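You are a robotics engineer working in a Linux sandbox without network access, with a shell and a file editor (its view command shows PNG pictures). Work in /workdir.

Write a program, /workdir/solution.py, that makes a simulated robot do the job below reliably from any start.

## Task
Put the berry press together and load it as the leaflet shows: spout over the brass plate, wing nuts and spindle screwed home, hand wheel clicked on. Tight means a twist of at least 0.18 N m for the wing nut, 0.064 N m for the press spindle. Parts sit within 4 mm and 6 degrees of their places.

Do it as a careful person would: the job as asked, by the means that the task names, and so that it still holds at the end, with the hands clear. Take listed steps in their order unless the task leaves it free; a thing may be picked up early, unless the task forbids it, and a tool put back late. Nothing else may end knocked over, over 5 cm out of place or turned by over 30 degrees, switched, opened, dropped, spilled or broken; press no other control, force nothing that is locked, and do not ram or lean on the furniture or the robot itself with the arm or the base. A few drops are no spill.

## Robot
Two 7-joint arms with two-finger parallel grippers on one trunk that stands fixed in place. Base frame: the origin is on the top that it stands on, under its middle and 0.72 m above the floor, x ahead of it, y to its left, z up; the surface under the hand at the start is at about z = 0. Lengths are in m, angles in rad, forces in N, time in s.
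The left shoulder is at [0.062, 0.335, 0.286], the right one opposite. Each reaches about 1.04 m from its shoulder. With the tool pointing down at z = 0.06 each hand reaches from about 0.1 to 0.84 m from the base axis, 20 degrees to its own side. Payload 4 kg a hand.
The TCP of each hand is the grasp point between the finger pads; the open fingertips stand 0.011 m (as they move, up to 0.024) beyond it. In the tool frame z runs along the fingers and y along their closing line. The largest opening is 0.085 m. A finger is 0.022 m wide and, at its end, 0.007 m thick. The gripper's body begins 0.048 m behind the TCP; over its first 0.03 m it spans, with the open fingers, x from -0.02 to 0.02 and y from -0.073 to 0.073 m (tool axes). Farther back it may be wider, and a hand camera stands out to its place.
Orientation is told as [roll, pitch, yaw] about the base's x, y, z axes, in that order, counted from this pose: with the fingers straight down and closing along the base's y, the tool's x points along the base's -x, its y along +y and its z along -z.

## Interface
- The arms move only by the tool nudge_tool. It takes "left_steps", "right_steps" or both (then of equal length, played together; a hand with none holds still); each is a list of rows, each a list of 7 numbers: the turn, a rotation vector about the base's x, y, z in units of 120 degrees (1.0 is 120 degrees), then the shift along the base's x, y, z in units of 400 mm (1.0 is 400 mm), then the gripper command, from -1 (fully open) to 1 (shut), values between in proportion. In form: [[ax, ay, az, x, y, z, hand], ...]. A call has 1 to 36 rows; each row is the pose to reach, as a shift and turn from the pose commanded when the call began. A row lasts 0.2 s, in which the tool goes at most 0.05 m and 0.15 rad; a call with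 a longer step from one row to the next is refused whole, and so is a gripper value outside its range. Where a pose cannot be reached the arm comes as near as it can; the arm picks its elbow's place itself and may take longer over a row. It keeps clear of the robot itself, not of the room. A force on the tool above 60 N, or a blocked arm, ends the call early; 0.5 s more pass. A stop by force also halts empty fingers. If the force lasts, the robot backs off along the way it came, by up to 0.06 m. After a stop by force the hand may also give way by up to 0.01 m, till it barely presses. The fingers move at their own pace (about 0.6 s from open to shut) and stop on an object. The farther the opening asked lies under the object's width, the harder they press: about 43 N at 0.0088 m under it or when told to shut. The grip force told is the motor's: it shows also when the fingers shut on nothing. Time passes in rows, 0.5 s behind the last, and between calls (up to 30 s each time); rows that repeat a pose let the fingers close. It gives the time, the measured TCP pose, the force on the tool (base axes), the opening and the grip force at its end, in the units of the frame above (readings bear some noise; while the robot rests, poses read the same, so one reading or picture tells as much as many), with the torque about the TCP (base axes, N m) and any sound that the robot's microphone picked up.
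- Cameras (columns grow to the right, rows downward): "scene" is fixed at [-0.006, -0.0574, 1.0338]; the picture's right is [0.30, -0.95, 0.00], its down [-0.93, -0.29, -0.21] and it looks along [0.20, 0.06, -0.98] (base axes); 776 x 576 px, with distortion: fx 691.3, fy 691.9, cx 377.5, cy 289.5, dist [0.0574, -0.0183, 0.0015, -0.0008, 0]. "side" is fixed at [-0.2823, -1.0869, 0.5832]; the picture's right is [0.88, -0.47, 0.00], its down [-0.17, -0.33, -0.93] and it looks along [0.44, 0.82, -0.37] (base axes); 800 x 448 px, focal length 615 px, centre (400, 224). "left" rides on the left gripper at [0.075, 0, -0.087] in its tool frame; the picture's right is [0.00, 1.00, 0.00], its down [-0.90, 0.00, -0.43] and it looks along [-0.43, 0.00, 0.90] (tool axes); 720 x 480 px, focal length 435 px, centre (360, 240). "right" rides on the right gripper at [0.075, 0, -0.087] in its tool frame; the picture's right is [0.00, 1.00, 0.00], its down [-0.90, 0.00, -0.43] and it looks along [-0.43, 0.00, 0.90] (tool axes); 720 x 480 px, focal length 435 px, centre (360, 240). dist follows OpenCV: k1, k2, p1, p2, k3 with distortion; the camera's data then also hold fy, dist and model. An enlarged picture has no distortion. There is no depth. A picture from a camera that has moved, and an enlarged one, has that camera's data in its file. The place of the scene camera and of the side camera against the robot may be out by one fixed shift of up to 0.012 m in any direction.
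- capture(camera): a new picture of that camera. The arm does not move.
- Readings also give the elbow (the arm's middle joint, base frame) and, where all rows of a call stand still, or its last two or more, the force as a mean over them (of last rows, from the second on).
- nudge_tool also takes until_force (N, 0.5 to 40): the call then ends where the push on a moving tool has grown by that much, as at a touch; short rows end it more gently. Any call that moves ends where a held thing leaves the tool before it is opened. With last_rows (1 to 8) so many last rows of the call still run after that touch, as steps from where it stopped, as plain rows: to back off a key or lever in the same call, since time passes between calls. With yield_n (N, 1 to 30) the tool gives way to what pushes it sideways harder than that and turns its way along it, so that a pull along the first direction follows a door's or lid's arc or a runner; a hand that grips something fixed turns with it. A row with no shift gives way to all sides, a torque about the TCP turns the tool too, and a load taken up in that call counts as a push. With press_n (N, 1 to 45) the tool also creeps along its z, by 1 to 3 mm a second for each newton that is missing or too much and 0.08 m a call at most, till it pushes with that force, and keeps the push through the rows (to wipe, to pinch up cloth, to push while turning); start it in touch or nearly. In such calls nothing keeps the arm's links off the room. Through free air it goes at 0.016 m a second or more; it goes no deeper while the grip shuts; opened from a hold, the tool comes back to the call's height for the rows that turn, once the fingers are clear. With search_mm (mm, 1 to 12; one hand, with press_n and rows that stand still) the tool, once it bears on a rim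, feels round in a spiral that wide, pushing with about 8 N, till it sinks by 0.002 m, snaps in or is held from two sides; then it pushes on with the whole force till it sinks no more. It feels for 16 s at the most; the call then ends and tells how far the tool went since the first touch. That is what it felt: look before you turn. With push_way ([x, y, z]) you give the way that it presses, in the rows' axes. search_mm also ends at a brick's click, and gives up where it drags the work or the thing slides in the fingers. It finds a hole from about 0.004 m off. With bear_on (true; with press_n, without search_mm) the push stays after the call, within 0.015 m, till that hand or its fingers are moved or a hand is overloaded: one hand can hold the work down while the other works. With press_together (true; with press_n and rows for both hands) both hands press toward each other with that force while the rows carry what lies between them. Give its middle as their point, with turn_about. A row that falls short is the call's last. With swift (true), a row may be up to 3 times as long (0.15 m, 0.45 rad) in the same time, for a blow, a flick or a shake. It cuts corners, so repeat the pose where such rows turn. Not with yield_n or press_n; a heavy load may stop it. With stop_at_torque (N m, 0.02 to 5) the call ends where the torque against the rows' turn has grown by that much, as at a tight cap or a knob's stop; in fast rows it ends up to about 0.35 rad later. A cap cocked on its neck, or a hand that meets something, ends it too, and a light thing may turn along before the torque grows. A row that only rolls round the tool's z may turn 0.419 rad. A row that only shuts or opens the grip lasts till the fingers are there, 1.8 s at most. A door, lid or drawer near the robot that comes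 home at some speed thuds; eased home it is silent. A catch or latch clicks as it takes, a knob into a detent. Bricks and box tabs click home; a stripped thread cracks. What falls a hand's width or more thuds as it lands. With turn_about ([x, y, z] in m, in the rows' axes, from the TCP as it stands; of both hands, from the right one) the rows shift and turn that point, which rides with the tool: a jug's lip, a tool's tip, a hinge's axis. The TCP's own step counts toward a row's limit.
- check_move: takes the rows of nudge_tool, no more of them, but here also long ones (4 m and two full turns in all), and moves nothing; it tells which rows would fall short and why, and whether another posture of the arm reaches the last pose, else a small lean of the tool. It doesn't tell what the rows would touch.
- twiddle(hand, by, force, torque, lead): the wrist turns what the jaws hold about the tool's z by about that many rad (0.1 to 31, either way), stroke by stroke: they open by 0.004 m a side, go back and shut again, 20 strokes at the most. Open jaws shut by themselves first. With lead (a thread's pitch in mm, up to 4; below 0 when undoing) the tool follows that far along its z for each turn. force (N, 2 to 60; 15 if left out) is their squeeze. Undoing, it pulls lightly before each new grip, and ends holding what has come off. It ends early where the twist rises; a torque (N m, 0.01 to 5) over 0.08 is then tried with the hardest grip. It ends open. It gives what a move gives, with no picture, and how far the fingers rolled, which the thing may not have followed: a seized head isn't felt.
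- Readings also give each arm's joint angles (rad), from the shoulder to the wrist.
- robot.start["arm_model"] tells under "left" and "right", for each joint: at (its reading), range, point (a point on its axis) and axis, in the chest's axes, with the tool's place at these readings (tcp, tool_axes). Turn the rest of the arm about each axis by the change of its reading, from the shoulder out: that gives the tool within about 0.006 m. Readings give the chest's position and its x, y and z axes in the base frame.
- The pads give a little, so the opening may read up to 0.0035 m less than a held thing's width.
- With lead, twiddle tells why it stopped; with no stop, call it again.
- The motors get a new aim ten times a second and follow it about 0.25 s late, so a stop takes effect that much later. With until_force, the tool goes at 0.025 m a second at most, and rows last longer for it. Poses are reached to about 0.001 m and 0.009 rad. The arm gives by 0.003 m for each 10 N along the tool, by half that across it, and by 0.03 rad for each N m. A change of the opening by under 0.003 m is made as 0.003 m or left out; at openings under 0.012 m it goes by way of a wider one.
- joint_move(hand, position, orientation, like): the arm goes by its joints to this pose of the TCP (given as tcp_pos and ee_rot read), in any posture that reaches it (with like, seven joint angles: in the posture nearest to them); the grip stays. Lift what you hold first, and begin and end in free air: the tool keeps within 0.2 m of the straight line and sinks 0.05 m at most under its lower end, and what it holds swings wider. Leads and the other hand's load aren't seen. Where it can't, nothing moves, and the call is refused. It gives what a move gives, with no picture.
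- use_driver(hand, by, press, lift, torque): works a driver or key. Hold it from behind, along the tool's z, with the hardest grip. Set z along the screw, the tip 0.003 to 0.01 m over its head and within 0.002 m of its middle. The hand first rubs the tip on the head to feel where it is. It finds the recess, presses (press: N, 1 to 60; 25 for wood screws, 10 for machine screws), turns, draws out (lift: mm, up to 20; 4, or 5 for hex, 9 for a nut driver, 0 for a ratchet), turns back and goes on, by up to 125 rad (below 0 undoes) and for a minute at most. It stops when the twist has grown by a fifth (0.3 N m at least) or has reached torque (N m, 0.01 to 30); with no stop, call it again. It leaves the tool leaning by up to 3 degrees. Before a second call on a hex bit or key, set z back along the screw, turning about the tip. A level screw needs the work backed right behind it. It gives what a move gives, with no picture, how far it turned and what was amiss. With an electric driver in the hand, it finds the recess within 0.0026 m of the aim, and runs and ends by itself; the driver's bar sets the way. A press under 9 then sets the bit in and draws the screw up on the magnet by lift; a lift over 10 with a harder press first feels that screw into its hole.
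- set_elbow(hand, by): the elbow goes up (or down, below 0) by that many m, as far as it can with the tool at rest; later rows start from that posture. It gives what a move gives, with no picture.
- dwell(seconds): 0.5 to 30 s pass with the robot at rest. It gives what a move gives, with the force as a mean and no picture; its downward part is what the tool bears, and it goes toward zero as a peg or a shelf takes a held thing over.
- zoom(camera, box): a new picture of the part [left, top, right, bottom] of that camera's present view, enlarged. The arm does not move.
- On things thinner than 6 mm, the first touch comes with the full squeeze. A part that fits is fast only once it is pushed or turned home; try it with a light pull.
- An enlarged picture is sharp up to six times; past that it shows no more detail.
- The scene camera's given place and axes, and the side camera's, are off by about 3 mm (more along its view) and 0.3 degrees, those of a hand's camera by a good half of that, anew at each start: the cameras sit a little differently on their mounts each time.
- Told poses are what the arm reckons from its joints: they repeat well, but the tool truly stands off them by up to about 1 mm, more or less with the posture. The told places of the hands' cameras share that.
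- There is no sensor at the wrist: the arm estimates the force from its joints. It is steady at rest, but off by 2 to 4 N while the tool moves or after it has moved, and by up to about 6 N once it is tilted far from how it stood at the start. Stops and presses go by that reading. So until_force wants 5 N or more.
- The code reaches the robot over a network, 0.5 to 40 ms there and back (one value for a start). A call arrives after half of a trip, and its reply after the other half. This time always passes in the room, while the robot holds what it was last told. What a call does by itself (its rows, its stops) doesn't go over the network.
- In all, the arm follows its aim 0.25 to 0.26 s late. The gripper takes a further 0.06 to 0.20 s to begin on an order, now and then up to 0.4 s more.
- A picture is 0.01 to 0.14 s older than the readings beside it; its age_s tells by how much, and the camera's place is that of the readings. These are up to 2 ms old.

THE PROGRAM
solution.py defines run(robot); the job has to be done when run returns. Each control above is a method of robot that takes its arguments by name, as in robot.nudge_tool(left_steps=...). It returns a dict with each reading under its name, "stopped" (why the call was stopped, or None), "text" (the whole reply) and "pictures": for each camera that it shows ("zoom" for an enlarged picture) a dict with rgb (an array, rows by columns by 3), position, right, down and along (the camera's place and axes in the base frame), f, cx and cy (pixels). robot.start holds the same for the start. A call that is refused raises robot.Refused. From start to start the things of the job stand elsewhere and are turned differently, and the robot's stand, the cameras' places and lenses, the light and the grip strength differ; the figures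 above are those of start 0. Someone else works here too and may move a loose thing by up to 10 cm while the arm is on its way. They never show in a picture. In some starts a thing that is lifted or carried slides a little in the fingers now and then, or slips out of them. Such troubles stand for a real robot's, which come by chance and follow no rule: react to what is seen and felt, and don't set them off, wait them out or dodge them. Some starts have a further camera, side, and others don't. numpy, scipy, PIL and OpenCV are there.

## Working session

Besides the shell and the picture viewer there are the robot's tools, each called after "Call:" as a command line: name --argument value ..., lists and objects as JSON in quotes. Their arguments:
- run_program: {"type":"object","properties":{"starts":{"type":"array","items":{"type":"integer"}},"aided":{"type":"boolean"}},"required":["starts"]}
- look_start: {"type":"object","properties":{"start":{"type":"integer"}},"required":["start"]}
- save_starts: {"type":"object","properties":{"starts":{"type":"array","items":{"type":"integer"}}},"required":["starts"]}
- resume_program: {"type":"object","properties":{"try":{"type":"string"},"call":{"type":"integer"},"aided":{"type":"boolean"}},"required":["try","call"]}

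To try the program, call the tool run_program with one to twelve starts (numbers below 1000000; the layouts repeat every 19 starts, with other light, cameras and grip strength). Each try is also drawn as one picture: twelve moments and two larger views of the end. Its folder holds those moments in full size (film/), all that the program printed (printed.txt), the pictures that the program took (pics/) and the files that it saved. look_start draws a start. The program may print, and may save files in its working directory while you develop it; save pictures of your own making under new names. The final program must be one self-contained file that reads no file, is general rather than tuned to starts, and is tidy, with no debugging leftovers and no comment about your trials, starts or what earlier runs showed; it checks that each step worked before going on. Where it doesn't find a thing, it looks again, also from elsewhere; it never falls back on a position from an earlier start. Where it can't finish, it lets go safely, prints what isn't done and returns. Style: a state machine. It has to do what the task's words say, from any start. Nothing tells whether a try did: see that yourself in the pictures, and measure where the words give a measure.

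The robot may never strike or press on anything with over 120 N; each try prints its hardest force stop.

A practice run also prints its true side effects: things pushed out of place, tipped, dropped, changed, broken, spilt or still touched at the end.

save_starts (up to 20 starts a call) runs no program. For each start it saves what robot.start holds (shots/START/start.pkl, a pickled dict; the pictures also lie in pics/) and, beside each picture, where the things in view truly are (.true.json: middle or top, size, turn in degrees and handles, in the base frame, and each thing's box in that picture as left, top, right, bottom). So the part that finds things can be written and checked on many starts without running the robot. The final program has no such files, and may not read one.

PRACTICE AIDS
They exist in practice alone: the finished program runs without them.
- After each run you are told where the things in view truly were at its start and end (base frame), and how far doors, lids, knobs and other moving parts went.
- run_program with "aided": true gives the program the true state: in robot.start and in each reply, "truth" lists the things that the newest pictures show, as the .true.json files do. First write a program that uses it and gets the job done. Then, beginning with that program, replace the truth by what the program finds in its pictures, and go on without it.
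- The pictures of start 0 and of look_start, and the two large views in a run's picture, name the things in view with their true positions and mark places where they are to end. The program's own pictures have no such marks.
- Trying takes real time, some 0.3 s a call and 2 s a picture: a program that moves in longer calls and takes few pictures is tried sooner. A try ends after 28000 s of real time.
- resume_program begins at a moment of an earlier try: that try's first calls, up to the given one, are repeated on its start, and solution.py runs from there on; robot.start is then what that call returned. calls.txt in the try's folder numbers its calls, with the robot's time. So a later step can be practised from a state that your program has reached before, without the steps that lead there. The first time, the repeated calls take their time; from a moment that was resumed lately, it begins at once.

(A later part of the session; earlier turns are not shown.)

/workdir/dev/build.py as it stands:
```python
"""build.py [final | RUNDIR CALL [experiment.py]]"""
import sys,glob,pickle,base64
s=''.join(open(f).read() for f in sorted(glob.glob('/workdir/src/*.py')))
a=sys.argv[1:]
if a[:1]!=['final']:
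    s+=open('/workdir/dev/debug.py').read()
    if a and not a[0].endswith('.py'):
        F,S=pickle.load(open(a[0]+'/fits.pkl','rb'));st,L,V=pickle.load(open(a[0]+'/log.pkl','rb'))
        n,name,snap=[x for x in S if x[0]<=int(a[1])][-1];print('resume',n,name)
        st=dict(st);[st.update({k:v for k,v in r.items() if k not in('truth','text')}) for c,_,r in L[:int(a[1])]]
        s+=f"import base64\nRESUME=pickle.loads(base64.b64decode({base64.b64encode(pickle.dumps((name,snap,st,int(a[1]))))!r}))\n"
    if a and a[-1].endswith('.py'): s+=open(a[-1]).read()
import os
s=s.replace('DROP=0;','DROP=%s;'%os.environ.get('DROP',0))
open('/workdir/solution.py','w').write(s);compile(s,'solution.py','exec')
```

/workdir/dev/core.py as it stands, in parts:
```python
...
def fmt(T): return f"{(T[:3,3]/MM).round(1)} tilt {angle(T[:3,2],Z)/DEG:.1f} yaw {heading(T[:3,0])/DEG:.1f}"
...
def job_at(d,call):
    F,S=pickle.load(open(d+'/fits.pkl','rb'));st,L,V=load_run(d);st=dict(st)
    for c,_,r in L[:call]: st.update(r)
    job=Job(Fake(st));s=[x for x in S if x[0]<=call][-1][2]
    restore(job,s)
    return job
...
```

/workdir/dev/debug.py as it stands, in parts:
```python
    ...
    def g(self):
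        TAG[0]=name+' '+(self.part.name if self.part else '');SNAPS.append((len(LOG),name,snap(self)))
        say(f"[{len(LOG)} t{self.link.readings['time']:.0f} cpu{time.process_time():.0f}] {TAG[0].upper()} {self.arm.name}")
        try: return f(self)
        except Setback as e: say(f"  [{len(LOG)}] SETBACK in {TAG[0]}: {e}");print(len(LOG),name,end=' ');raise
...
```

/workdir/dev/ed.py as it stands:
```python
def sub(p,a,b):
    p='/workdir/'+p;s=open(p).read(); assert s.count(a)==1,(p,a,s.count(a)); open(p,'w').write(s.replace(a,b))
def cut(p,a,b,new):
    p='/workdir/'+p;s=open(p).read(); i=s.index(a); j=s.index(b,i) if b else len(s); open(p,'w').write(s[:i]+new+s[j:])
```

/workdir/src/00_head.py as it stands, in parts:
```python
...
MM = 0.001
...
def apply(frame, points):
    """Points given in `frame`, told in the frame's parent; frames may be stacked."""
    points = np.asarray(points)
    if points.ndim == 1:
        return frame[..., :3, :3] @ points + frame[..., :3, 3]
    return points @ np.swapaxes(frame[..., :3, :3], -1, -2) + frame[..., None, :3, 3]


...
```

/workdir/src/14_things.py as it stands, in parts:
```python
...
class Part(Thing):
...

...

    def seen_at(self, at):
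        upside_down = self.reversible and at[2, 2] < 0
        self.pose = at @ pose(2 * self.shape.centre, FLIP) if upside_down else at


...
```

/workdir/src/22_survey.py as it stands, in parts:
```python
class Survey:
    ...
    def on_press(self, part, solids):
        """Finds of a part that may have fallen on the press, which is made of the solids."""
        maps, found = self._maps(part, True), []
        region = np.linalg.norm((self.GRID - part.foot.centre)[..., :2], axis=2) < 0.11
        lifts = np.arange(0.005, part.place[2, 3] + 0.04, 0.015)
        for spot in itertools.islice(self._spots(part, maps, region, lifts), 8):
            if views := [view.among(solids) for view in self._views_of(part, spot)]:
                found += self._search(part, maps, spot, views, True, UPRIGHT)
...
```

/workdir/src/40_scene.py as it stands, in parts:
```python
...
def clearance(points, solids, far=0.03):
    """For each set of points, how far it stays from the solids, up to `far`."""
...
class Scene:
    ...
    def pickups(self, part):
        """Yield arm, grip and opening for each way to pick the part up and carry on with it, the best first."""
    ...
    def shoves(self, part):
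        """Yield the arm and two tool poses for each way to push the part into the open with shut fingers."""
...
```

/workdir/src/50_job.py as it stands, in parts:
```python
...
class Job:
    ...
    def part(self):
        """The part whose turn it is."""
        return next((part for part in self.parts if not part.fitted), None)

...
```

```bash
cd /workdir/dev; cat > e.py <<'E'
from ed import *
S='src/22_survey.py'
sub(S,'''        return [(merit, at) for merit, at in found
                if np.mean(clearance(apply(at, part.shape.skin)[:, None], solids) < -2 * MM) < 0.05]
''','''        return [(merit, at) for merit, at in found if part.could_rest(at, solids)]
''')
sub('src/14_things.py','''    def seen_at(self, at):''','''    def could_rest(self, at, solids):
        """Whether, in this pose, it lies on the table or on the solids without being sunk in them."""
        points = apply(at, self.shape.skin)
        room = np.minimum(clearance(points[:, None], solids), points[:, 2])
        return np.mean(room < -2 * MM) < 0.05 and room.min() < 12 * MM

    def seen_at(self, at):''')
E
python e.py; cat > t18.py <<'E'
from core import *
job=job_at('../runs/021_start5',438);p=job.part;print(p.name,fmt(p.pose))
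for t in job.scene.things:
    if t.pose is not None and t not in job.parts[:7]: print('  ',t.name,fmt(t.pose))
t0=time.time();print('pickups',[(a.name,g.width,g.final) for a,g,_ in itertools.islice(job.scene.pickups(p),5)],time.time()-t0)
for a,f,l in itertools.islice(job.scene.shoves(p),6): print(a.name,fmt(f),(l-f)[:3,3]/MM,time.time()-t0)
E
python t18.py; tail -20 ../runs/021_start5/log.txt; ls ../runs/021_start5/pics | tail -3
```

```text
wing nut [ 502.9 -344.     6.7] tilt 91.5 yaw -104.1
   press foot [354.8 -57.    0. ] tilt 0.0 yaw 96.2
   leaflet [617.5 -31.2  -1.7] tilt 0.0 yaw 0.6
   socket [ 431.7 -370.3    9.8] tilt 0.0 yaw -80.7
   wing nut [ 502.9 -344.     6.7] tilt 91.5 yaw -104.1
   wing nut [ 443.2 -275.9    8.9] tilt 1.9 yaw 12.8
   press spindle [ 536.1 -373.6    4.8] tilt 65.9 yaw 8.6
   hand wheel [446.2 344.7  10. ] tilt 2.7 yaw 158.7
   board [359.7 244.6  -2.3] tilt 0.0 yaw -1.2
   board [ 356.2 -295.4   -2.4] tilt 0.0 yaw 180.0
pickups [] 0.20124220848083496
right [ 489.  -359.6   34.8] tilt 180.0 yaw 30.0 [25.981 15.     0.   ] 2.2261998653411865
right [ 494.2 -356.6   34.8] tilt 180.0 yaw -60.0 [25.981 15.     0.   ] 2.2982218265533447
right [ 486.3 -353.2   34.8] tilt 180.0 yaw 15.0 [28.978  7.765  0.   ] 2.3587238788604736
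right [ 492.1 -351.6   34.8] tilt 180.0 yaw -75.0 [28.978  7.765  0.   ] 2.6489317417144775
right [ 489.  -359.6   34.8] tilt 180.0 yaw 30.0 [47.631 27.5    0.   ] 2.8942697048187256
right [ 492.1 -351.6   34.8] tilt 180.0 yaw 105.0 [28.978  7.765  0.   ] 3.0196585655212402
[464 t609 cpu151] RECOVER WING NUT right
[467 t614 cpu151] NEXT_PART WING NUT right
[467 t614 cpu151] AIM WING NUT right
   fit105 measure_press press foot s 0.65 d [-0.3 -0.2 -1.7] r [ 0.   0.  -0.2] at [354.3 -56.7  -1.7] tilt 0.0 yaw 96.2 err [-0.7  0.1 -2.3] ttilt 0
[472 t620 cpu152] LOCATE WING NUT right
   fit106 locate wing nut s 0.68 d [ 0.2 -0.  -0.1] r [-174.3   44.4    0.6] at [ 503.4 -344.3    7.8] tilt 90.2 yaw 75.7 err [ 0.6  0.4 -0.2] ttilt 90
[477 t625 cpu152] PICK WING NUT right
  [477] SETBACK in pick wing nut: no hand can get at the wing nut
[477 t625 cpu153] RECOVER WING NUT right
[480 t629 cpu153] NEXT_PART WING NUT right
[480 t629 cpu153] AIM WING NUT right
   fit107 measure_press press foot s 0.64 d [ 0.4  0.2 -1.6] r [0.  0.  0.1] at [354.7 -56.6  -1.6] tilt 0.0 yaw 96.3 err [-0.3  0.2 -2.2] ttilt 0
[485 t634 cpu153] LOCATE WING NUT right
   fit108 locate wing nut s 0.68 d [-0.4  0.  -0. ] r [-174.3   44.2    1.6] at [ 503.  -344.2    7.9] tilt 90.8 yaw -104.6 err [ 0.2  0.4 -0.2] ttilt 90
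[490 t640 cpu154] PICK WING NUT right
  [490] SETBACK in pick wing nut: no hand can get at the wing nut
[490 t640 cpu154] RECOVER WING NUT right
    # 494 joint_move right {} [] z 379.5 F [ 0.3 -0.5 -0.1] M [ 0.17 -0.04  0.21] gap 85.1 grip 0.0 q7 0.03
[494 t648 cpu154] FINISH WING NUT right
fitted 7/11 real 1010 cpu 154
529_zoom.png
531_zoom.json
531_zoom.png
```

View /workdir/runs/021_start5/pics/000_scene.png

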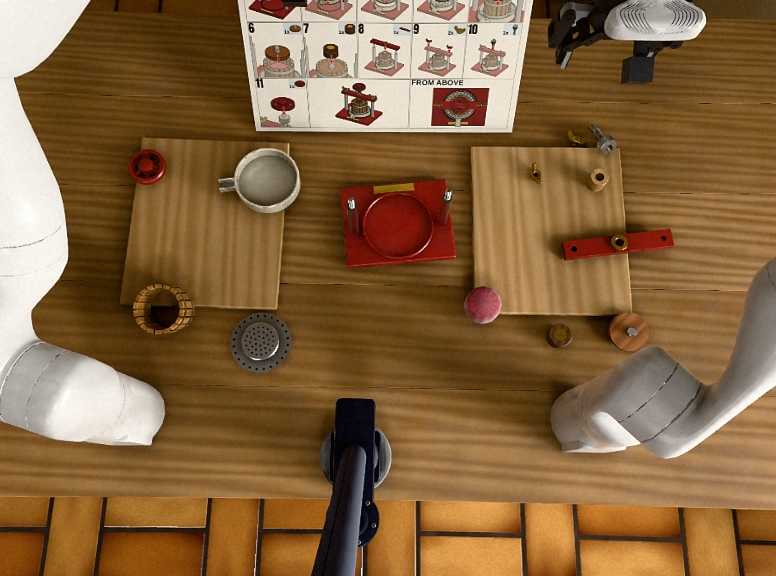

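```bash
cd /workdir; python dev/build.py; python -c "import solution"; wc -l solution.py
```

```text
2029 solution.py
```

Call:
run_program --starts '[4,5,9,10,11,12,13,14,15,16,17,18]' --aided true

```text
start 4: the program ran to its end; ended at 1705 s after 1245 calls; force stops 0; side effects: none; picture: runs/023_start4/film.png
truly, at the start (base frame, m): press foot middle [0.317, 0.02, 0.07], turned -90.0 degrees; juice pan middle [0.402, 0.221, 0.022], turned -155.0 degrees; strainer plate middle [0.225, 0.217, 0.017], turned 161.0 degrees; slatted cage middle [0.208, 0.353, 0.04], turned -150.0 degrees; berry pouch middle [0.178, -0.194, 0.018], turned 80.0 degrees; press plate middle [0.193, -0.325, 0.017], turned 25.0 degrees; thrust block middle [0.206, -0.397, 0.011], turned -13.0 degrees; press yoke middle [0.347, -0.308, 0.019], turned -120.0 degrees; wing nut middle [0.512, -0.218, 0.01], turned -154.0 degrees; wing nut middle [0.338, -0.111, 0.011], turned -93.0 degrees; press spindle middle [0.454, -0.358, 0.017], turned -151.0 degrees; hand wheel middle [0.411, 0.412, 0.019], turned 11.0 degrees; berry press leaflet middle [0.622, 0.02, 0.133], turned -90.0 degrees; left berry press parts board middle [0.322, 0.298, 0.005], turned -87.0 degrees; right berry press parts board middle [0.357, -0.245, 0.019], turned -90.0 degrees
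truly, at the end (base frame, m): press foot middle [0.317, 0.02, 0.07], turned -90.0 degrees; juice pan middle [0.31, 0.02, 0.026], turned -90.0 degrees; strainer plate middle [0.324, 0.021, 0.025], turned 152.0 degrees; slatted cage middle [0.324, 0.021, 0.052], turned -41.0 degrees; berry pouch middle [0.324, 0.02, 0.05], turned 106.0 degrees; press plate middle [0.324, 0.02, 0.08], turned 37.0 degrees; thrust block middle [0.324, 0.021, 0.089], turned 97.0 degrees; press yoke middle [0.324, 0.02, 0.121], turned -90.0 degrees; wing nut middle [0.323, 0.089, 0.133], turned 71.0 degrees; wing nut middle [0.477, -0.072, 0.008], turned -43.0 degrees; press spindle middle [0.454, -0.358, 0.017], turned -151.0 degrees; hand wheel middle [0.411, 0.412, 0.019], turned 11.0 degrees; left berry press parts board middle [0.322, 0.299, 0.005], turned -87.0 degrees; right berry press parts board middle [0.357, -0.245, 0.019], turned -90.0 degrees
60 carry Setback: the left arm did not arrive (stopped in row 11 (left hand): the held thing left the tool; the commanded pose is now the measured one).
136 verify Setback: the juice pan does not sit right.
300 carry Setback: the left arm did not arrive (stopped in row 7 (left hand): the held thing left the tool; the commanded pose is now the measured one).
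   found press plate [321.   15.2  84.7] tilt 164.9 yaw -118.1 err 334 true [0.171, -0.286, 0.012] 0
354 locate Setback: the press plate is not where it was seen.
   found press plate [316.8  19.   76.5] tilt 155.6 yaw -147.4 err 341 true [0.171, -0.286, 0.012] 0
408 locate Setback: the press plate is not where it was seen.
565 shove Setback: the wing nut had to be pushed into the open.
624 shove Setback: the wing nut had to be pushed into the open.
683 shove Setback: the wing nut had to be pushed into the open.
745 hand_over Setback: the hands find no way to pass the wing nut.
884 shove Setback: the wing nut had to be pushed into the open.
944 shove Setback: the wing nut had to be pushed into the open.
1004 shove Setback: the wing nut had to be pushed into the open.
1062 shove Setback: the wing nut had to be pushed into the open.
1120 shove Setback: the wing nut had to be pushed into the open.
1182 shove Setback: the wing nut had to be pushed into the open.
1240 shove Setback: the wing nut had to be pushed into the open.
Not done: wing nut, press spindle, hand wheel.
fitted 8/11 real 2245 cpu 339

start 5: the program ran to its end; ended at 723 s after 562 calls; force stops 0; side effects: none; picture: runs/023_start5/film.png
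truly, at the start (base frame, m): press foot middle [0.362, -0.056, 0.07], turned 96.0 degrees; juice pan middle [0.423, 0.163, 0.022], turned -171.0 degrees; strainer plate middle [0.168, 0.149, 0.007], turned -50.0 degrees; slatted cage middle [0.209, 0.289, 0.038], turned 52.0 degrees; berry pouch middle [0.225, -0.185, 0.028], turned -114.0 degrees; press plate middle [0.191, -0.405, 0.017], turned 136.0 degrees; thrust block middle [0.183, -0.301, 0.011], turned 27.0 degrees; press yoke middle [0.328, -0.397, 0.019], turned 98.0 degrees; wing nut middle [0.512, -0.347, 0.008], turned 76.0 degrees; wing nut middle [0.443, -0.276, 0.02], turned -166.0 degrees; press spindle middle [0.507, -0.384, 0.019], turned 18.0 degrees; hand wheel middle [0.447, 0.344, 0.019], turned 7.0 degrees; berry press leaflet middle [0.618, -0.032, 0.133], turned -89.0 degrees; right berry press parts board middle [0.357, -0.295, 0.019], turned -90.0 degrees; left berry press parts board middle [0.361, 0.244, 0.005], turned -91.0 degrees
truly, at the end (base frame, m): press foot middle [0.362, -0.056, 0.07], turned 96.0 degrees; juice pan middle [0.368, -0.056, 0.026], turned 96.0 degrees; strainer plate middle [0.354, -0.057, 0.025], turned -21.0 degrees; slatted cage middle [0.354, -0.058, 0.052], turned 143.0 degrees; berry pouch middle [0.353, -0.055, 0.05], turned -99.0 degrees; press plate middle [0.355, -0.057, 0.08], turned -178.0 degrees; thrust block middle [0.355, -0.058, 0.089], turned -51.0 degrees; press yoke middle [0.355, -0.057, 0.121], turned -84.0 degrees; wing nut middle [0.526, -0.342, 0.007], turned 71.0 degrees; wing nut middle [0.443, -0.276, 0.02], turned -166.0 degrees; press spindle middle [0.507, -0.384, 0.019], turned 15.0 degrees; hand wheel middle [0.447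, 0.344, 0.019], turned 7.0 degrees; right berry press parts board middle [0.357, -0.295, 0.019], turned -90.0 degrees; left berry press parts board middle [0.361, 0.244, 0.005], turned -91.0 degrees
308 shove Setback: the wing nut had to be pushed into the open.
   found wing nut False err 99 true [0.526, -0.342, 0.007] 122
351 aim Setback: the wing nut has not been seen.
   found wing nut False err 99 true [0.526, -0.342, 0.007] 122
392 aim Setback: the wing nut has not been seen.
   found wing nut False err 99 true [0.526, -0.342, 0.007] 122
434 aim Setback: the wing nut has not been seen.
   found wing nut False err 99 true [0.526, -0.342, 0.007] 122
475 aim Setback: the wing nut has not been seen.
   found wing nut False err 99 true [0.526, -0.342, 0.007] 122
517 aim Setback: the wing nut has not been seen.
   found wing nut False err 99 true [0.526, -0.342, 0.007] 122
559 aim Setback: the wing nut has not been seen.
Not done: wing nut, wing nut, press spindle, hand wheel.
fitted 7/11 real 1105 cpu 154

start 9: the program ran to its end; ended at 709 s after 557 calls; force stops 0; side effects: none; picture: runs/023_start9/film.png
truly, at the start (base frame, m): press foot middle [0.235, -0.04, 0.07], turned -23.0 degrees; juice pan middle [0.314, 0.316, 0.022], turned 88.0 degrees; strainer plate middle [0.255, 0.17, 0.017], turned -117.0 degrees; slatted cage middle [0.169, 0.315, 0.035], turned -136.0 degrees; berry pouch middle [0.2, -0.2, 0.024], turned -122.0 degrees; press plate middle [0.262, -0.303, 0.022], turned -90.0 degrees; thrust block middle [0.208, -0.401, 0.018], turned 54.0 degrees; press yoke middle [0.342, -0.295, 0.019], turned -90.0 degrees; wing nut middle [0.507, -0.305, 0.013], turned -12.0 degrees; wing nut middle [0.475, -0.216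, 0.02], turned -166.0 degrees; press spindle middle [0.457, -0.422, 0.015], turned -54.0 degrees; hand wheel middle [0.456, 0.168, 0.019], turned 11.0 degrees; berry press leaflet middle [0.629, 0.0, 0.133], turned -90.0 degrees; right berry press parts board middle [0.357, -0.295, 0.019], turned -90.0 degrees; left berry press parts board middle [0.349, 0.276, 0.005], turned -86.0 degrees
truly, at the end (base frame, m): press foot middle [0.235, -0.04, 0.07], turned -23.0 degrees; juice pan middle [0.233, -0.045, 0.026], turned -23.0 degrees; strainer plate middle [0.238, -0.033, 0.025], turned -140.0 degrees; slatted cage middle [0.238, -0.033, 0.052], turned -114.0 degrees; berry pouch middle [0.237, -0.032, 0.05], turned -146.0 degrees; press plate middle [0.239, -0.033, 0.08], turned -35.0 degrees; thrust block middle [0.238, -0.033, 0.089], turned -4.0 degrees; press yoke middle [0.237, -0.034, 0.121], turned 157.0 degrees; wing nut middle [0.535, -0.265, 0.007], turned -43.0 degrees; wing nut middle [0.475, -0.216, 0.02], turned -166.0 degrees; press spindle middle [0.457, -0.421, 0.015], turned -50.0 degrees; hand wheel middle [0.456, 0.168, 0.019], turned 11.0 degrees; right berry press parts board middle [0.357, -0.295, 0.019], turned -90.0 degrees; left berry press parts board middle [0.349, 0.276, 0.005], turned -86.0 degrees
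295 shove Setback: the wing nut had to be pushed into the open.
   found wing nut False err 99 true [0.535, -0.265, 0.007] 122
337 aim Setback: the wing nut has not been seen.
   found wing nut False err 99 true [0.535, -0.265, 0.007] 122
378 aim Setback: the wing nut has not been seen.
   found wing nut [741.9 658.5  20. ] tilt 52.4 yaw 109.3 err 907 true [0.475, -0.216, 0.02] 0
431 locate Setback: the wing nut is not where it was seen.
   found wing nut False err 99 true [0.535, -0.265, 0.007] 122
472 aim Setback: the wing nut has not been seen.
   found wing nut False err 99 true [0.535, -0.265, 0.007] 122
513 aim Setback: the wing nut has not been seen.
   found wing nut False err 99 true [0.535, -0.265, 0.007] 122
554 aim Setback: the wing nut has not been seen.
Not done: wing nut, wing nut, press spindle, hand wheel.
fitted 7/11 real 1076 cpu 144

start 10: the program ran to its end; ended at 207 s after 137 calls; force stops 0; side effects: none; picture: runs/023_start10/film.png
truly, at the start (base frame, m): press foot middle [0.318, -0.02, 0.07], turned 144.0 degrees; juice pan middle [0.378, 0.22, 0.022], turned -25.0 degrees; strainer plate middle [0.209, 0.206, 0.017], turned -92.0 degrees; slatted cage middle [0.204, 0.368, 0.036], turned -101.0 degrees; berry pouch middle [0.252, -0.192, 0.028], turned 78.0 degrees; press plate middle [0.173, -0.375, 0.012], turned -27.0 degrees; thrust block middle [0.189, -0.301, 0.011], turned 66.0 degrees; press yoke middle [0.327, -0.35, 0.019], turned 99.0 degrees; wing nut middle [0.351, -0.152, 0.007], turned -169.0 degrees; wing nut middle [0.509, -0.278, 0.012], turned -44.0 degrees; press spindle middle [0.428, -0.42, 0.015], turned -135.0 degrees; hand wheel middle [0.319, 0.365, 0.016], turned -173.0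 degrees; berry press leaflet middle [0.622, -0.03, 0.133], turned -90.0 degrees; right berry press parts board middle [0.357, -0.295, 0.019], turned -90.0 degrees; left berry press parts board middle [0.348, 0.235, 0.005], turned -94.0 degrees
truly, at the end (base frame, m): press foot middle [0.318, -0.02, 0.07], turned 144.0 degrees; juice pan middle [0.331, 0.262, 0.022], turned -26.0 degrees; strainer plate middle [0.209, 0.206, 0.017], turned -92.0 degrees; slatted cage middle [0.204, 0.368, 0.036], turned -101.0 degrees; berry pouch middle [0.252, -0.192, 0.028], turned 78.0 degrees; press plate middle [0.173, -0.375, 0.012], turned -27.0 degrees; thrust block middle [0.189, -0.301, 0.011], turned 66.0 degrees; press yoke middle [0.327, -0.35, 0.019], turned 99.0 degrees; wing nut middle [0.351, -0.152, 0.007], turned -169.0 degrees; wing nut middle [0.509, -0.278, 0.012], turned -44.0 degrees; press spindle middle [0.428, -0.42, 0.015], turned -135.0 degrees; hand wheel middle [0.319, 0.365, 0.016], turned -173.0 degrees; right berry press parts board middle [0.357, -0.295, 0.019], turned -90.0 degrees
54 pick Setback: the juice pan is no longer where it was seen.
   found juice pan [721.6  35.9  64.1] tilt 73.6 yaw -66.7 err 465 true [0.331, 0.262, 0.022] 0
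102 locate Setback: the right hand finds no place to look from.
109 locate Setback: the right hand finds no place to look from.
116 locate Setback: the right hand finds no place to look from.
123 locate Setback: the right hand finds no place to look from.
130 locate Setback: the right hand finds no place to look from.
137 locate Setback: the right hand finds no place to look from.
Not done: juice pan, strainer plate, slatted cage, berry pouch, press plate, thrust block, press yoke, wing nut, wing nut, press spindle, hand wheel.
fitted 0/11 real 411 cpu 60

start 11: the program ran to its end; ended at 1010 s after 719 calls; force stops 0; side effects: none; picture: runs/023_start11/film.png
truly, at the start (base frame, m): press foot middle [0.404, -0.02, 0.07], turned 19.0 degrees; juice pan middle [0.407, 0.171, 0.022], turned -145.0 degrees; strainer plate middle [0.246, 0.147, 0.017], turned -6.0 degrees; slatted cage middle [0.247, 0.359, 0.037], turned 32.0 degrees; berry pouch middle [0.217, -0.231, 0.028], turned 1.0 degrees; press plate middle [0.25, -0.314, 0.022], turned -98.0 degrees; thrust block middle [0.175, -0.385, 0.011], turned -36.0 degrees; press yoke middle [0.377, -0.422, 0.019], turned -68.0 degrees; wing nut middle [0.426, -0.198, 0.012], turned 114.0 degrees; wing nut middle [0.48, -0.358, 0.02], turned -41.0 degrees; press spindle middle [0.42, -0.315, 0.022], turned -73.0 degrees; hand wheel middle [0.389, 0.334, 0.019], turned -119.0 degrees; berry press leaflet middle [0.622, -0.03, 0.133], turned -90.0 degrees; left berry press parts board middle [0.34, 0.219, 0.005], turned -90.0 degrees; right berry press parts board middle [0.345, -0.32, 0.019], turned -98.0 degrees
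truly, at the end (base frame, m): press foot middle [0.403, -0.019, 0.07], turned 18.0 degrees; juice pan middle [0.405, -0.024, 0.026], turned 18.0 degrees; strainer plate middle [0.401, -0.012, 0.025], turned -22.0 degrees; slatted cage middle [0.402, -0.013, 0.052], turned 6.0 degrees; berry pouch middle [0.4, -0.012, 0.05], turned 47.0 degrees; press plate middle [0.403, -0.012, 0.08], turned -58.0 degrees; thrust block middle [0.403, -0.012, 0.089], turned -4.0 degrees; press yoke middle [0.401, -0.013, 0.121], turned -162.0 degrees; wing nut middle [0.467, 0.009, 0.133], turned -139.0 degrees; wing nut middle [0.336, -0.034, 0.133], turned 56.0 degrees; press spindle middle [0.401, -0.013, 0.137], turned 140.0 degrees; hand wheel middle [0.401, -0.013, 0.169], turned -166.0 degrees; berry press leaflet middle [0.622, -0.03, 0.133], turned -90.0 degrees; left berry press parts board middle [0.34, 0.219, 0.005], turned -90.0 degrees; right berry press parts board middle [0.345, -0.32, 0.019], turned -98.0 degrees
427 shove Setback: the wing nut had to be pushed into the open.
The press is together and loaded.
fitted 11/11 real 1548 cpu 117

start 12: the program ran to its end; ended at 1028 s after 717 calls; force stops 0; side effects: none; picture: runs/023_start12/film.png
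truly, at the start (base frame, m): press foot middle [0.28, -0.023, 0.07], turned 79.0 degrees; juice pan middle [0.431, 0.179, 0.022], turned -147.0 degrees; strainer plate middle [0.258, 0.162, 0.017], turned 28.0 degrees; slatted cage middle [0.213, 0.318, 0.037], turned 100.0 degrees; berry pouch middle [0.176, -0.224, 0.018], turned 169.0 degrees; press plate middle [0.167, -0.414, 0.012], turned 9.0 degrees; thrust block middle [0.187, -0.306, 0.011], turned -77.0 degrees; press yoke middle [0.342, -0.295, 0.019], turned -90.0 degrees; wing nut middle [0.391, -0.209, 0.02], turned -45.0 degrees; wing nut middle [0.456, -0.243, 0.02], turned -142.0 degrees; press spindle middle [0.352, -0.169, 0.015], turned 47.0 degrees; hand wheel middle [0.5, 0.325, 0.019], turned 148.0 degrees; berry press leaflet middle [0.621, -0.02, 0.133], turned -90.0 degrees; left berry press parts board middle [0.365, 0.229, 0.005], turned -92.0 degrees; right berry press parts board middle [0.357, -0.295, 0.019], turned -90.0 degrees
truly, at the end (base frame, m): press foot middle [0.28, -0.023, 0.07], turned 79.0 degrees; juice pan middle [0.285, -0.025, 0.026], turned 77.0 degrees; strainer plate middle [0.273, -0.022, 0.025], turned 8.0 degrees; slatted cage middle [0.273, -0.021, 0.052], turned -168.0 degrees; berry pouch middle [0.273, -0.022, 0.05], turned -172.0 degrees; press plate middle [0.273, -0.021, 0.08], turned 131.0 degrees; thrust block middle [0.273, -0.021, 0.089], turned -147.0 degrees; press yoke middle [0.273, -0.023, 0.121], turned -101.0 degrees; wing nut middle [0.286, 0.046, 0.133], turned 162.0 degrees; wing nut middle [0.26, -0.09, 0.133], turned 65.0 degrees; press spindle middle [0.273, -0.023, 0.137], turned 112.0 degrees; hand wheel middle [0.273, -0.023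, 0.169], turned 96.0 degrees; left berry press parts board middle [0.365, 0.229, 0.005], turned -92.0 degrees; berry press leaflet middle [0.621, -0.02, 0.133], turned -90.0 degrees; right berry press parts board middle [0.357, -0.295, 0.019], turned -90.0 degrees
154 pick Setback: the fingers met something on the way to the berry pouch.
170 locate Setback: the berry pouch is not where it was seen.
REFUSED joint_move was refused: it found no way there; nothing moved
584 aim Setback: joint_move was refused: it found no way there; nothing moved.
The press is together and loaded.
fitted 11/11 real 1597 cpu 129

start 13: the program ran to its end; ended at 798 s after 547 calls; force stops 0; side effects: none; picture: runs/023_start13/film.png
truly, at the start (base frame, m): press foot middle [0.402, -0.087, 0.07], turned 94.0 degrees; juice pan middle [0.422, 0.139, 0.022], turned -147.0 degrees; strainer plate middle [0.187, 0.208, 0.013], turned -1.0 degrees; slatted cage middle [0.239, 0.338, 0.036], turned 25.0 degrees; berry pouch middle [0.167, -0.301, 0.018], turned 3.0 degrees; press plate middle [0.252, -0.386, 0.022], turned 64.0 degrees; thrust block middle [0.236, -0.48, 0.016], turned -47.0 degrees; press yoke middle [0.374, -0.374, 0.019], turned -69.0 degrees; wing nut middle [0.524, -0.41, 0.007], turned -86.0 degrees; wing nut middle [0.484, -0.242, 0.02], turned -154.0 degrees; press spindle middle [0.52, -0.34, 0.016], turned 45.0 degrees; hand wheel middle [0.396, 0.317, 0.016], turned -167.0 degrees; berry press leaflet middle [0.622, -0.08, 0.133], turned -90.0 degrees; right berry press parts board middle [0.357, -0.345, 0.019], turned -90.0 degrees; left berry press parts board middle [0.356, 0.189, 0.005], turned -92.0 degrees
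truly, at the end (base frame, m): press foot middle [0.402, -0.087, 0.07], turned 94.0 degrees; juice pan middle [0.408, -0.087, 0.026], turned 95.0 degrees; strainer plate middle [0.396, -0.089, 0.025], turned -24.0 degrees; slatted cage middle [0.396, -0.089, 0.052], turned -38.0 degrees; berry pouch middle [0.395, -0.087, 0.05], turned -85.0 degrees; press plate middle [0.253, -0.383, 0.022], turned 59.0 degrees; thrust block middle [0.236, -0.48, 0.016], turned -47.0 degrees; press yoke middle [0.374, -0.374, 0.019], turned -69.0 degrees; wing nut middle [0.524, -0.41, 0.007], turned -86.0 degrees; wing nut middle [0.484, -0.242, 0.02], turned -154.0 degrees; press spindle middle [0.52, -0.34, 0.016], turned 45.0 degrees; hand wheel middle [0.396, 0.317, 0.016], turned -167.0 degrees; right berry press parts board middle [0.357, -0.345, 0.019], turned -90.0 degrees
208 carry Setback: the right arm did not arrive (stopped in row 1 (right hand): the held thing left the tool; the commanded pose is now the measured one).
   found press plate [389.  -93.7  71.5] tilt 23.9 yaw 88.0 err 323 true [0.253, -0.383, 0.022] 0
266 locate Setback: the press plate is not where it was seen.
   found press plate [390.5 -89.6  79.1] tilt 12.4 yaw 88.1 err 327 true [0.253, -0.383, 0.022] 0
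321 locate Setback: the press plate is not where it was seen.
   found press plate [392.  -90.8  82.6] tilt 155.2 yaw -146.1 err 319 true [0.253, -0.383, 0.022] 0
377 locate Setback: the press plate is not where it was seen.
   found press plate [394.6 -90.8  85.7] tilt 160.8 yaw -161.9 err 321 true [0.253, -0.383, 0.022] 0
433 locate Setback: the press plate is not where it was seen.
   found press plate [395.3 -90.1  81.9] tilt 174.4 yaw -170.4 err 327 true [0.253, -0.383, 0.022] 0
488 locate Setback: the press plate is not where it was seen.
   found press plate [393.5 -88.5  87.8] tilt 139.3 yaw 169.6 err 329 true [0.253, -0.383, 0.022] 0
544 locate Setback: the press plate is not where it was seen.
Not done: press plate, thrust block, press yoke, wing nut, wing nut, press spindle, hand wheel.
fitted 4/11 real 1379 cpu 321

start 14: the program ran to its end; ended at 769 s after 545 calls; force stops 0; side effects: none; picture: runs/023_start14/film.png
truly, at the start (base frame, m): press foot middle [0.308, -0.041, 0.07], turned 160.0 degrees; juice pan middle [0.413, 0.173, 0.022], turned -148.0 degrees; strainer plate middle [0.202, 0.167, 0.017], turned 163.0 degrees; slatted cage middle [0.196, 0.356, 0.035], turned -128.0 degrees; berry pouch middle [0.181, -0.192, 0.018], turned 83.0 degrees; press plate middle [0.172, -0.4, 0.012], turned 38.0 degrees; thrust block middle [0.276, -0.36, 0.021], turned -80.0 degrees; press yoke middle [0.397, -0.424, 0.017], turned 12.0 degrees; wing nut middle [0.38, -0.335, 0.02], turned 135.0 degrees; wing nut middle [0.488, -0.353, 0.02], turned -101.0 degrees; press spindle middle [0.368, -0.147, 0.011], turned 123.0 degrees; hand wheel middle [0.404, 0.355, 0.015], turned -2.0 degrees; right berry press parts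 board middle [0.357, -0.295, 0.019], turned -90.0 degrees; berry press leaflet middle [0.626, -0.035, 0.133], turned -91.0 degrees; left berry press parts board middle [0.348, 0.225, 0.005], turned -93.0 degrees
truly, at the end (base frame, m): press foot middle [0.308, -0.041, 0.07], turned 160.0 degrees; juice pan middle [0.31, -0.036, 0.026], turned 160.0 degrees; strainer plate middle [0.306, -0.047, 0.025], turned 126.0 degrees; slatted cage middle [0.306, -0.047, 0.052], turned -73.0 degrees; berry pouch middle [0.304, -0.047, 0.05], turned 106.0 degrees; press plate middle [0.171, -0.395, 0.012], turned 44.0 degrees; thrust block middle [0.276, -0.36, 0.021], turned -80.0 degrees; press yoke middle [0.397, -0.424, 0.017], turned 12.0 degrees; wing nut middle [0.38, -0.335, 0.02], turned 135.0 degrees; wing nut middle [0.488, -0.353, 0.02], turned -101.0 degrees; press spindle middle [0.368, -0.147, 0.011], turned 123.0 degrees; hand wheel middle [0.404, 0.355, 0.015], turned -2.0 degrees; right berry press parts board middle [0.357, -0.295, 0.019], turned -90.0 degrees
208 carry Setback: the right arm did not arrive (stopped in row 1 (right hand): the held thing left the tool; the commanded pose is now the measured one).
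   found press plate [302.7 -51.   82.8] tilt 168.6 yaw -112.1 err 366 true [0.171, -0.395, 0.012] 0
264 locate Setback: the press plate is not where it was seen.
   found press plate [297.7 -50.8  70. ] tilt 156.6 yaw -99.5 err 368 true [0.171, -0.395, 0.012] 0
319 locate Setback: the press plate is not where it was seen.
   found press plate [302.9 -45.5  58.1] tilt 145.3 yaw -89.0 err 379 true [0.171, -0.395, 0.012] 0
375 locate Setback: the press plate is not where it was seen.
   found press plate [297.  -49.   64.7] tilt 156.8 yaw -126.2 err 372 true [0.171, -0.395, 0.012] 0
430 locate Setback: the press plate is not where it was seen.
   found press plate [302.2 -47.   63.2] tilt 152.4 yaw -127.6 err 377 true [0.171, -0.395, 0.012] 0
486 locate Setback: the press plate is not where it was seen.
   found press plate [303.9 -46.4  60.6] tilt 147.6 yaw -114.7 err 379 true [0.171, -0.395, 0.012] 0
542 locate Setback: the press plate is not where it was seen.
Not done: press plate, thrust block, press yoke, wing nut, wing nut, press spindle, hand wheel.
fitted 4/11 real 1405 cpu 355

start 15: the program ran to its end; ended at 899 s after 645 calls; force stops 0; side effects: none; picture: runs/023_start15/film.png
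truly, at the start (base frame, m): press foot middle [0.373, -0.041, 0.07], turned -80.0 degrees; juice pan middle [0.431, 0.192, 0.022], turned -144.0 degrees; strainer plate middle [0.209, 0.194, 0.015], turned 24.0 degrees; slatted cage middle [0.253, 0.349, 0.04], turned -132.0 degrees; berry pouch middle [0.172, -0.284, 0.018], turned -171.0 degrees; press plate middle [0.269, -0.309, 0.022], turned -89.0 degrees; thrust block middle [0.235, -0.457, 0.011], turned 169.0 degrees; press yoke middle [0.349, -0.299, 0.019], turned -89.0 degrees; wing nut middle [0.469, -0.27, 0.02], turned 66.0 degrees; wing nut middle [0.388, -0.179, 0.02], turned -3.0 degrees; press spindle middle [0.51, -0.34, 0.015], turned 44.0 degrees; hand wheel middle [0.368, 0.326, 0.019], turned 142.0 degrees; right berry press parts board middle [0.364, -0.299, 0.019], turned -89.0 degrees; berry press leaflet middle [0.622, -0.03, 0.133], turned -90.0 degrees; left berry press parts board middle [0.363, 0.239, 0.005], turned -89.0 degrees
truly, at the end (base frame, m): press foot middle [0.373, -0.041, 0.07], turned -80.0 degrees; juice pan middle [0.366, -0.041, 0.026], turned -81.0 degrees; strainer plate middle [0.379, -0.039, 0.025], turned -14.0 degrees; slatted cage middle [0.38, -0.039, 0.052], turned 173.0 degrees; berry pouch middle [0.378, -0.04, 0.05], turned 115.0 degrees; press plate middle [0.381, -0.038, 0.08], turned -19.0 degrees; thrust block middle [0.381, -0.038, 0.089], turned -67.0 degrees; press yoke middle [0.381, -0.04, 0.121], turned -80.0 degrees; wing nut middle [0.368, 0.028, 0.133], turned -117.0 degrees; wing nut middle [0.392, -0.107, 0.133], turned 142.0 degrees; press spindle middle [0.381, -0.04, 0.137], turned -65.0 degrees; hand wheel middle [0.381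, -0.04, 0.169], turned 98.0 degrees; berry press leaflet middle [0.622, -0.03, 0.133], turned -90.0 degrees; right berry press parts board middle [0.364, -0.299, 0.019], turned -89.0 degrees; left berry press parts board middle [0.363, 0.239, 0.005], turned -89.0 degrees
397 hand_over Setback: the hands find no way to pass the wing nut.
The press is together and loaded.
fitted 11/11 real 1442 cpu 98

start 16: the program ran to its end; ended at 1092 s after 801 calls; force stops 0; side effects: none; picture: runs/023_start16/film.png
truly, at the start (base frame, m): press foot middle [0.351, -0.021, 0.07], turned -100.0 degrees; juice pan middle [0.419, 0.188, 0.022], turned -149.0 degrees; strainer plate middle [0.241, 0.171, 0.017], turned 71.0 degrees; slatted cage middle [0.231, 0.374, 0.036], turned -118.0 degrees; berry pouch middle [0.163, -0.208, 0.018], turned 63.0 degrees; press plate middle [0.262, -0.303, 0.022], turned -90.0 degrees; thrust block middle [0.231, -0.374, 0.021], turned 147.0 degrees; press yoke middle [0.356, -0.326, 0.019], turned -98.0 degrees; wing nut middle [0.365, -0.151, 0.008], turned 9.0 degrees; wing nut middle [0.484, -0.248, 0.02], turned 64.0 degrees; press spindle middle [0.463, -0.361, 0.022], turned 111.0 degrees; hand wheel middle [0.494, 0.317, 0.019], turned -96.0 degrees; berry press leaflet middle [0.621, -0.056, 0.133], turned -89.0 degrees; right berry press parts board middle [0.357, -0.295, 0.019], turned -90.0 degrees; left berry press parts board middle [0.355, 0.241, 0.005], turned -94.0 degrees
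truly, at the end (base frame, m): press foot middle [0.35, -0.021, 0.07], turned -100.0 degrees; juice pan middle [0.345, -0.02, 0.026], turned -101.0 degrees; strainer plate middle [0.359, -0.022, 0.025], turned 56.0 degrees; slatted cage middle [0.359, -0.022, 0.052], turned 143.0 degrees; berry pouch middle [0.357, -0.023, 0.05], turned 91.0 degrees; press plate middle [0.359, -0.021, 0.08], turned -49.0 degrees; thrust block middle [0.359, -0.021, 0.089], turned -146.0 degrees; press yoke middle [0.357, -0.023, 0.121], turned -100.0 degrees; wing nut middle [0.319, -0.136, 0.008], turned 27.0 degrees; wing nut middle [0.369, 0.046, 0.133], turned 156.0 degrees; press spindle middle [0.463, -0.361, 0.022], turned 112.0 degrees; hand wheel middle [0.494, 0.317, 0.019], turned -96.0 degrees; right berry press parts board middle [0.357, -0.295, 0.019], turned -90.0 degrees; left berry press parts board middle [0.355, 0.241, 0.005], turned -94.0 degrees
60 carry Setback: the left arm did not arrive (stopped in row 10 (left hand): the held thing left the tool; the commanded pose is now the measured one).
216 pick Setback: the berry pouch is no longer where it was seen.
528 shove Setback: the wing nut had to be pushed into the open.
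589 shove Setback: the wing nut had to be pushed into the open.
   found wing nut False err 99 true [0.319, -0.136, 0.008] 90
632 aim Setback: the wing nut has not been seen.
   found wing nut False err 99 true [0.319, -0.136, 0.008] 90
673 aim Setback: the wing nut has not been seen.
   found wing nut False err 99 true [0.319, -0.136, 0.008] 90
715 aim Setback: the wing nut has not been seen.
   found wing nut False err 99 true [0.319, -0.136, 0.008] 90
756 aim Setback: the wing nut has not been seen.
   found wing nut False err 99 true [0.319, -0.136, 0.008] 90
798 aim Setback: the wing nut has not been seen.
Not done: wing nut, press spindle, hand wheel.
fitted 8/11 real 1557 cpu 203

start 17: the program ran to its end; ended at 850 s after 666 calls; force stops 0; side effects: none; picture: runs/023_start17/film.png
truly, at the start (base frame, m): press foot middle [0.343, -0.052, 0.07], turned 79.0 degrees; juice pan middle [0.408, 0.144, 0.022], turned 58.0 degrees; strainer plate middle [0.2, 0.186, 0.014], turned -155.0 degrees; slatted cage middle [0.222, 0.366, 0.036], turned 4.0 degrees; berry pouch middle [0.17, -0.275, 0.018], turned -2.0 degrees; press plate middle [0.272, -0.297, 0.022], turned -89.0 degrees; thrust block middle [0.27, -0.402, 0.021], turned 139.0 degrees; press yoke middle [0.352, -0.288, 0.019], turned -89.0 degrees; wing nut middle [0.472, -0.195, 0.02], turned 86.0 degrees; wing nut middle [0.389, -0.404, 0.02], turned -130.0 degrees; press spindle middle [0.414, -0.348, 0.021], turned 76.0 degrees; hand wheel middle [0.46, 0.281, 0.019], turned -138.0 degrees; berry press leaflet middle [0.622, -0.03, 0.133], turned -90.0 degrees; right berry press parts board middle [0.367, -0.288, 0.019], turned -89.0 degrees; left berry press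 parts board middle [0.358, 0.225, 0.005], turned -92.0 degrees
truly, at the end (base frame, m): press foot middle [0.343, -0.052, 0.07], turned 79.0 degrees; juice pan middle [0.349, -0.053, 0.026], turned 80.0 degrees; strainer plate middle [0.336, -0.051, 0.025], turned -180.0 degrees; slatted cage middle [0.336, -0.051, 0.052], turned -91.0 degrees; berry pouch middle [0.335, -0.05, 0.05], turned -99.0 degrees; press plate middle [0.337, -0.05, 0.08], turned -45.0 degrees; thrust block middle [0.337, -0.05, 0.089], turned -149.0 degrees; press yoke middle [0.336, -0.05, 0.121], turned -101.0 degrees; wing nut middle [0.323, -0.119, 0.133], turned 145.0 degrees; wing nut middle [0.389, -0.404, 0.02], turned -130.0 degrees; press spindle middle [0.414, -0.348, 0.021], turned 76.0 degrees; hand wheel middle [0.46, 0.281, 0.019], turned -138.0 degrees; right berry press parts board middle [0.367, -0.288, 0.019], turned -89.0 degrees
   found wing nut False err 99 true [0.472, -0.195, 0.02] 0
73 verify Setback: the juice pan does not sit right.
414 aim Setback: the wing nut has not been seen.
   found wing nut False err 99 true [0.323, -0.119, 0.133] 0
455 aim Setback: the wing nut has not been seen.
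   found wing nut False err 99 true [0.323, -0.119, 0.133] 0
496 aim Setback: the wing nut has not been seen.
   found wing nut False err 99 true [0.323, -0.119, 0.133] 0
539 aim Setback: the wing nut has not been seen.
   found wing nut False err 99 true [0.323, -0.119, 0.133] 0
580 aim Setback: the wing nut has not been seen.
   found wing nut False err 99 true [0.323, -0.119, 0.133] 0
621 aim Setback: the wing nut has not been seen.
   found wing nut False err 99 true [0.323, -0.119, 0.133] 0
663 aim Setback: the wing nut has not been seen.
Not done: wing nut, press spindle, hand wheel.
fitted 8/11 real 1261 cpu 155

start 18: the program ran to its end; ended at 978 s after 706 calls; force stops 0; side effects: none; picture: runs/023_start18/film.png
truly, at the start (base frame, m): press foot middle [0.247, 0.06, 0.07], turned -113.0 degrees; juice pan middle [0.431, 0.281, 0.022], turned -144.0 degrees; strainer plate middle [0.212, 0.246, 0.015], turned -24.0 degrees; slatted cage middle [0.208, 0.416, 0.037], turned 159.0 degrees; berry pouch middle [0.198, -0.123, 0.023], turned 46.0 degrees; press plate middle [0.262, -0.203, 0.022], turned -90.0 degrees; thrust block middle [0.22, -0.279, 0.021], turned -20.0 degrees; press yoke middle [0.351, -0.322, 0.018], turned 84.0 degrees; wing nut middle [0.434, -0.338, 0.007], turned 15.0 degrees; wing nut middle [0.462, -0.225, 0.02], turned 159.0 degrees; press spindle middle [0.346, -0.151, 0.021], turned 36.0 degrees; hand wheel middle [0.344, 0.438, 0.019], turned 121.0 degrees; right berry press parts board middle [0.357, -0.195, 0.019], turned -90.0 degrees; left berry press parts board middle [0.362, 0.327, 0.005], turned -89.0 degrees; berry press leaflet middle [0.622, 0.07, 0.133], turned -90.0 degrees
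truly, at the end (base frame, m): press foot middle [0.246, 0.06, 0.07], turned -113.0 degrees; juice pan middle [0.24, 0.062, 0.026], turned -114.0 degrees; strainer plate middle [0.251, 0.056, 0.025], turned -57.0 degrees; slatted cage middle [0.252, 0.057, 0.052], turned 36.0 degrees; berry pouch middle [0.251, 0.058, 0.05], turned 55.0 degrees; press plate middle [0.253, 0.057, 0.08], turned -59.0 degrees; thrust block middle [0.252, 0.057, 0.089], turned -3.0 degrees; press yoke middle [0.253, 0.056, 0.121], turned 66.0 degrees; wing nut middle [0.28, 0.121, 0.133], turned -103.0 degrees; wing nut middle [0.225, -0.006, 0.133], turned -100.0 degrees; press spindle middle [0.253, 0.056, 0.137], turned 18.0 degrees; hand wheel middle [0.253, 0.056, 0.169], turned 51.0 degrees; left berry press parts board middle [0.362, 0.327, 0.005], turned -89.0 degrees; berry press leaflet middle [0.622, 0.07, 0.133], turned -90.0 degrees; right berry press parts board middle [0.357, -0.195, 0.019], turned -90.0 degrees
343 carry Setback: the left arm finds no way to bring the wing nut to the press.
The press is together and loaded.
fitted 11/11 real 1522 cpu 106
```

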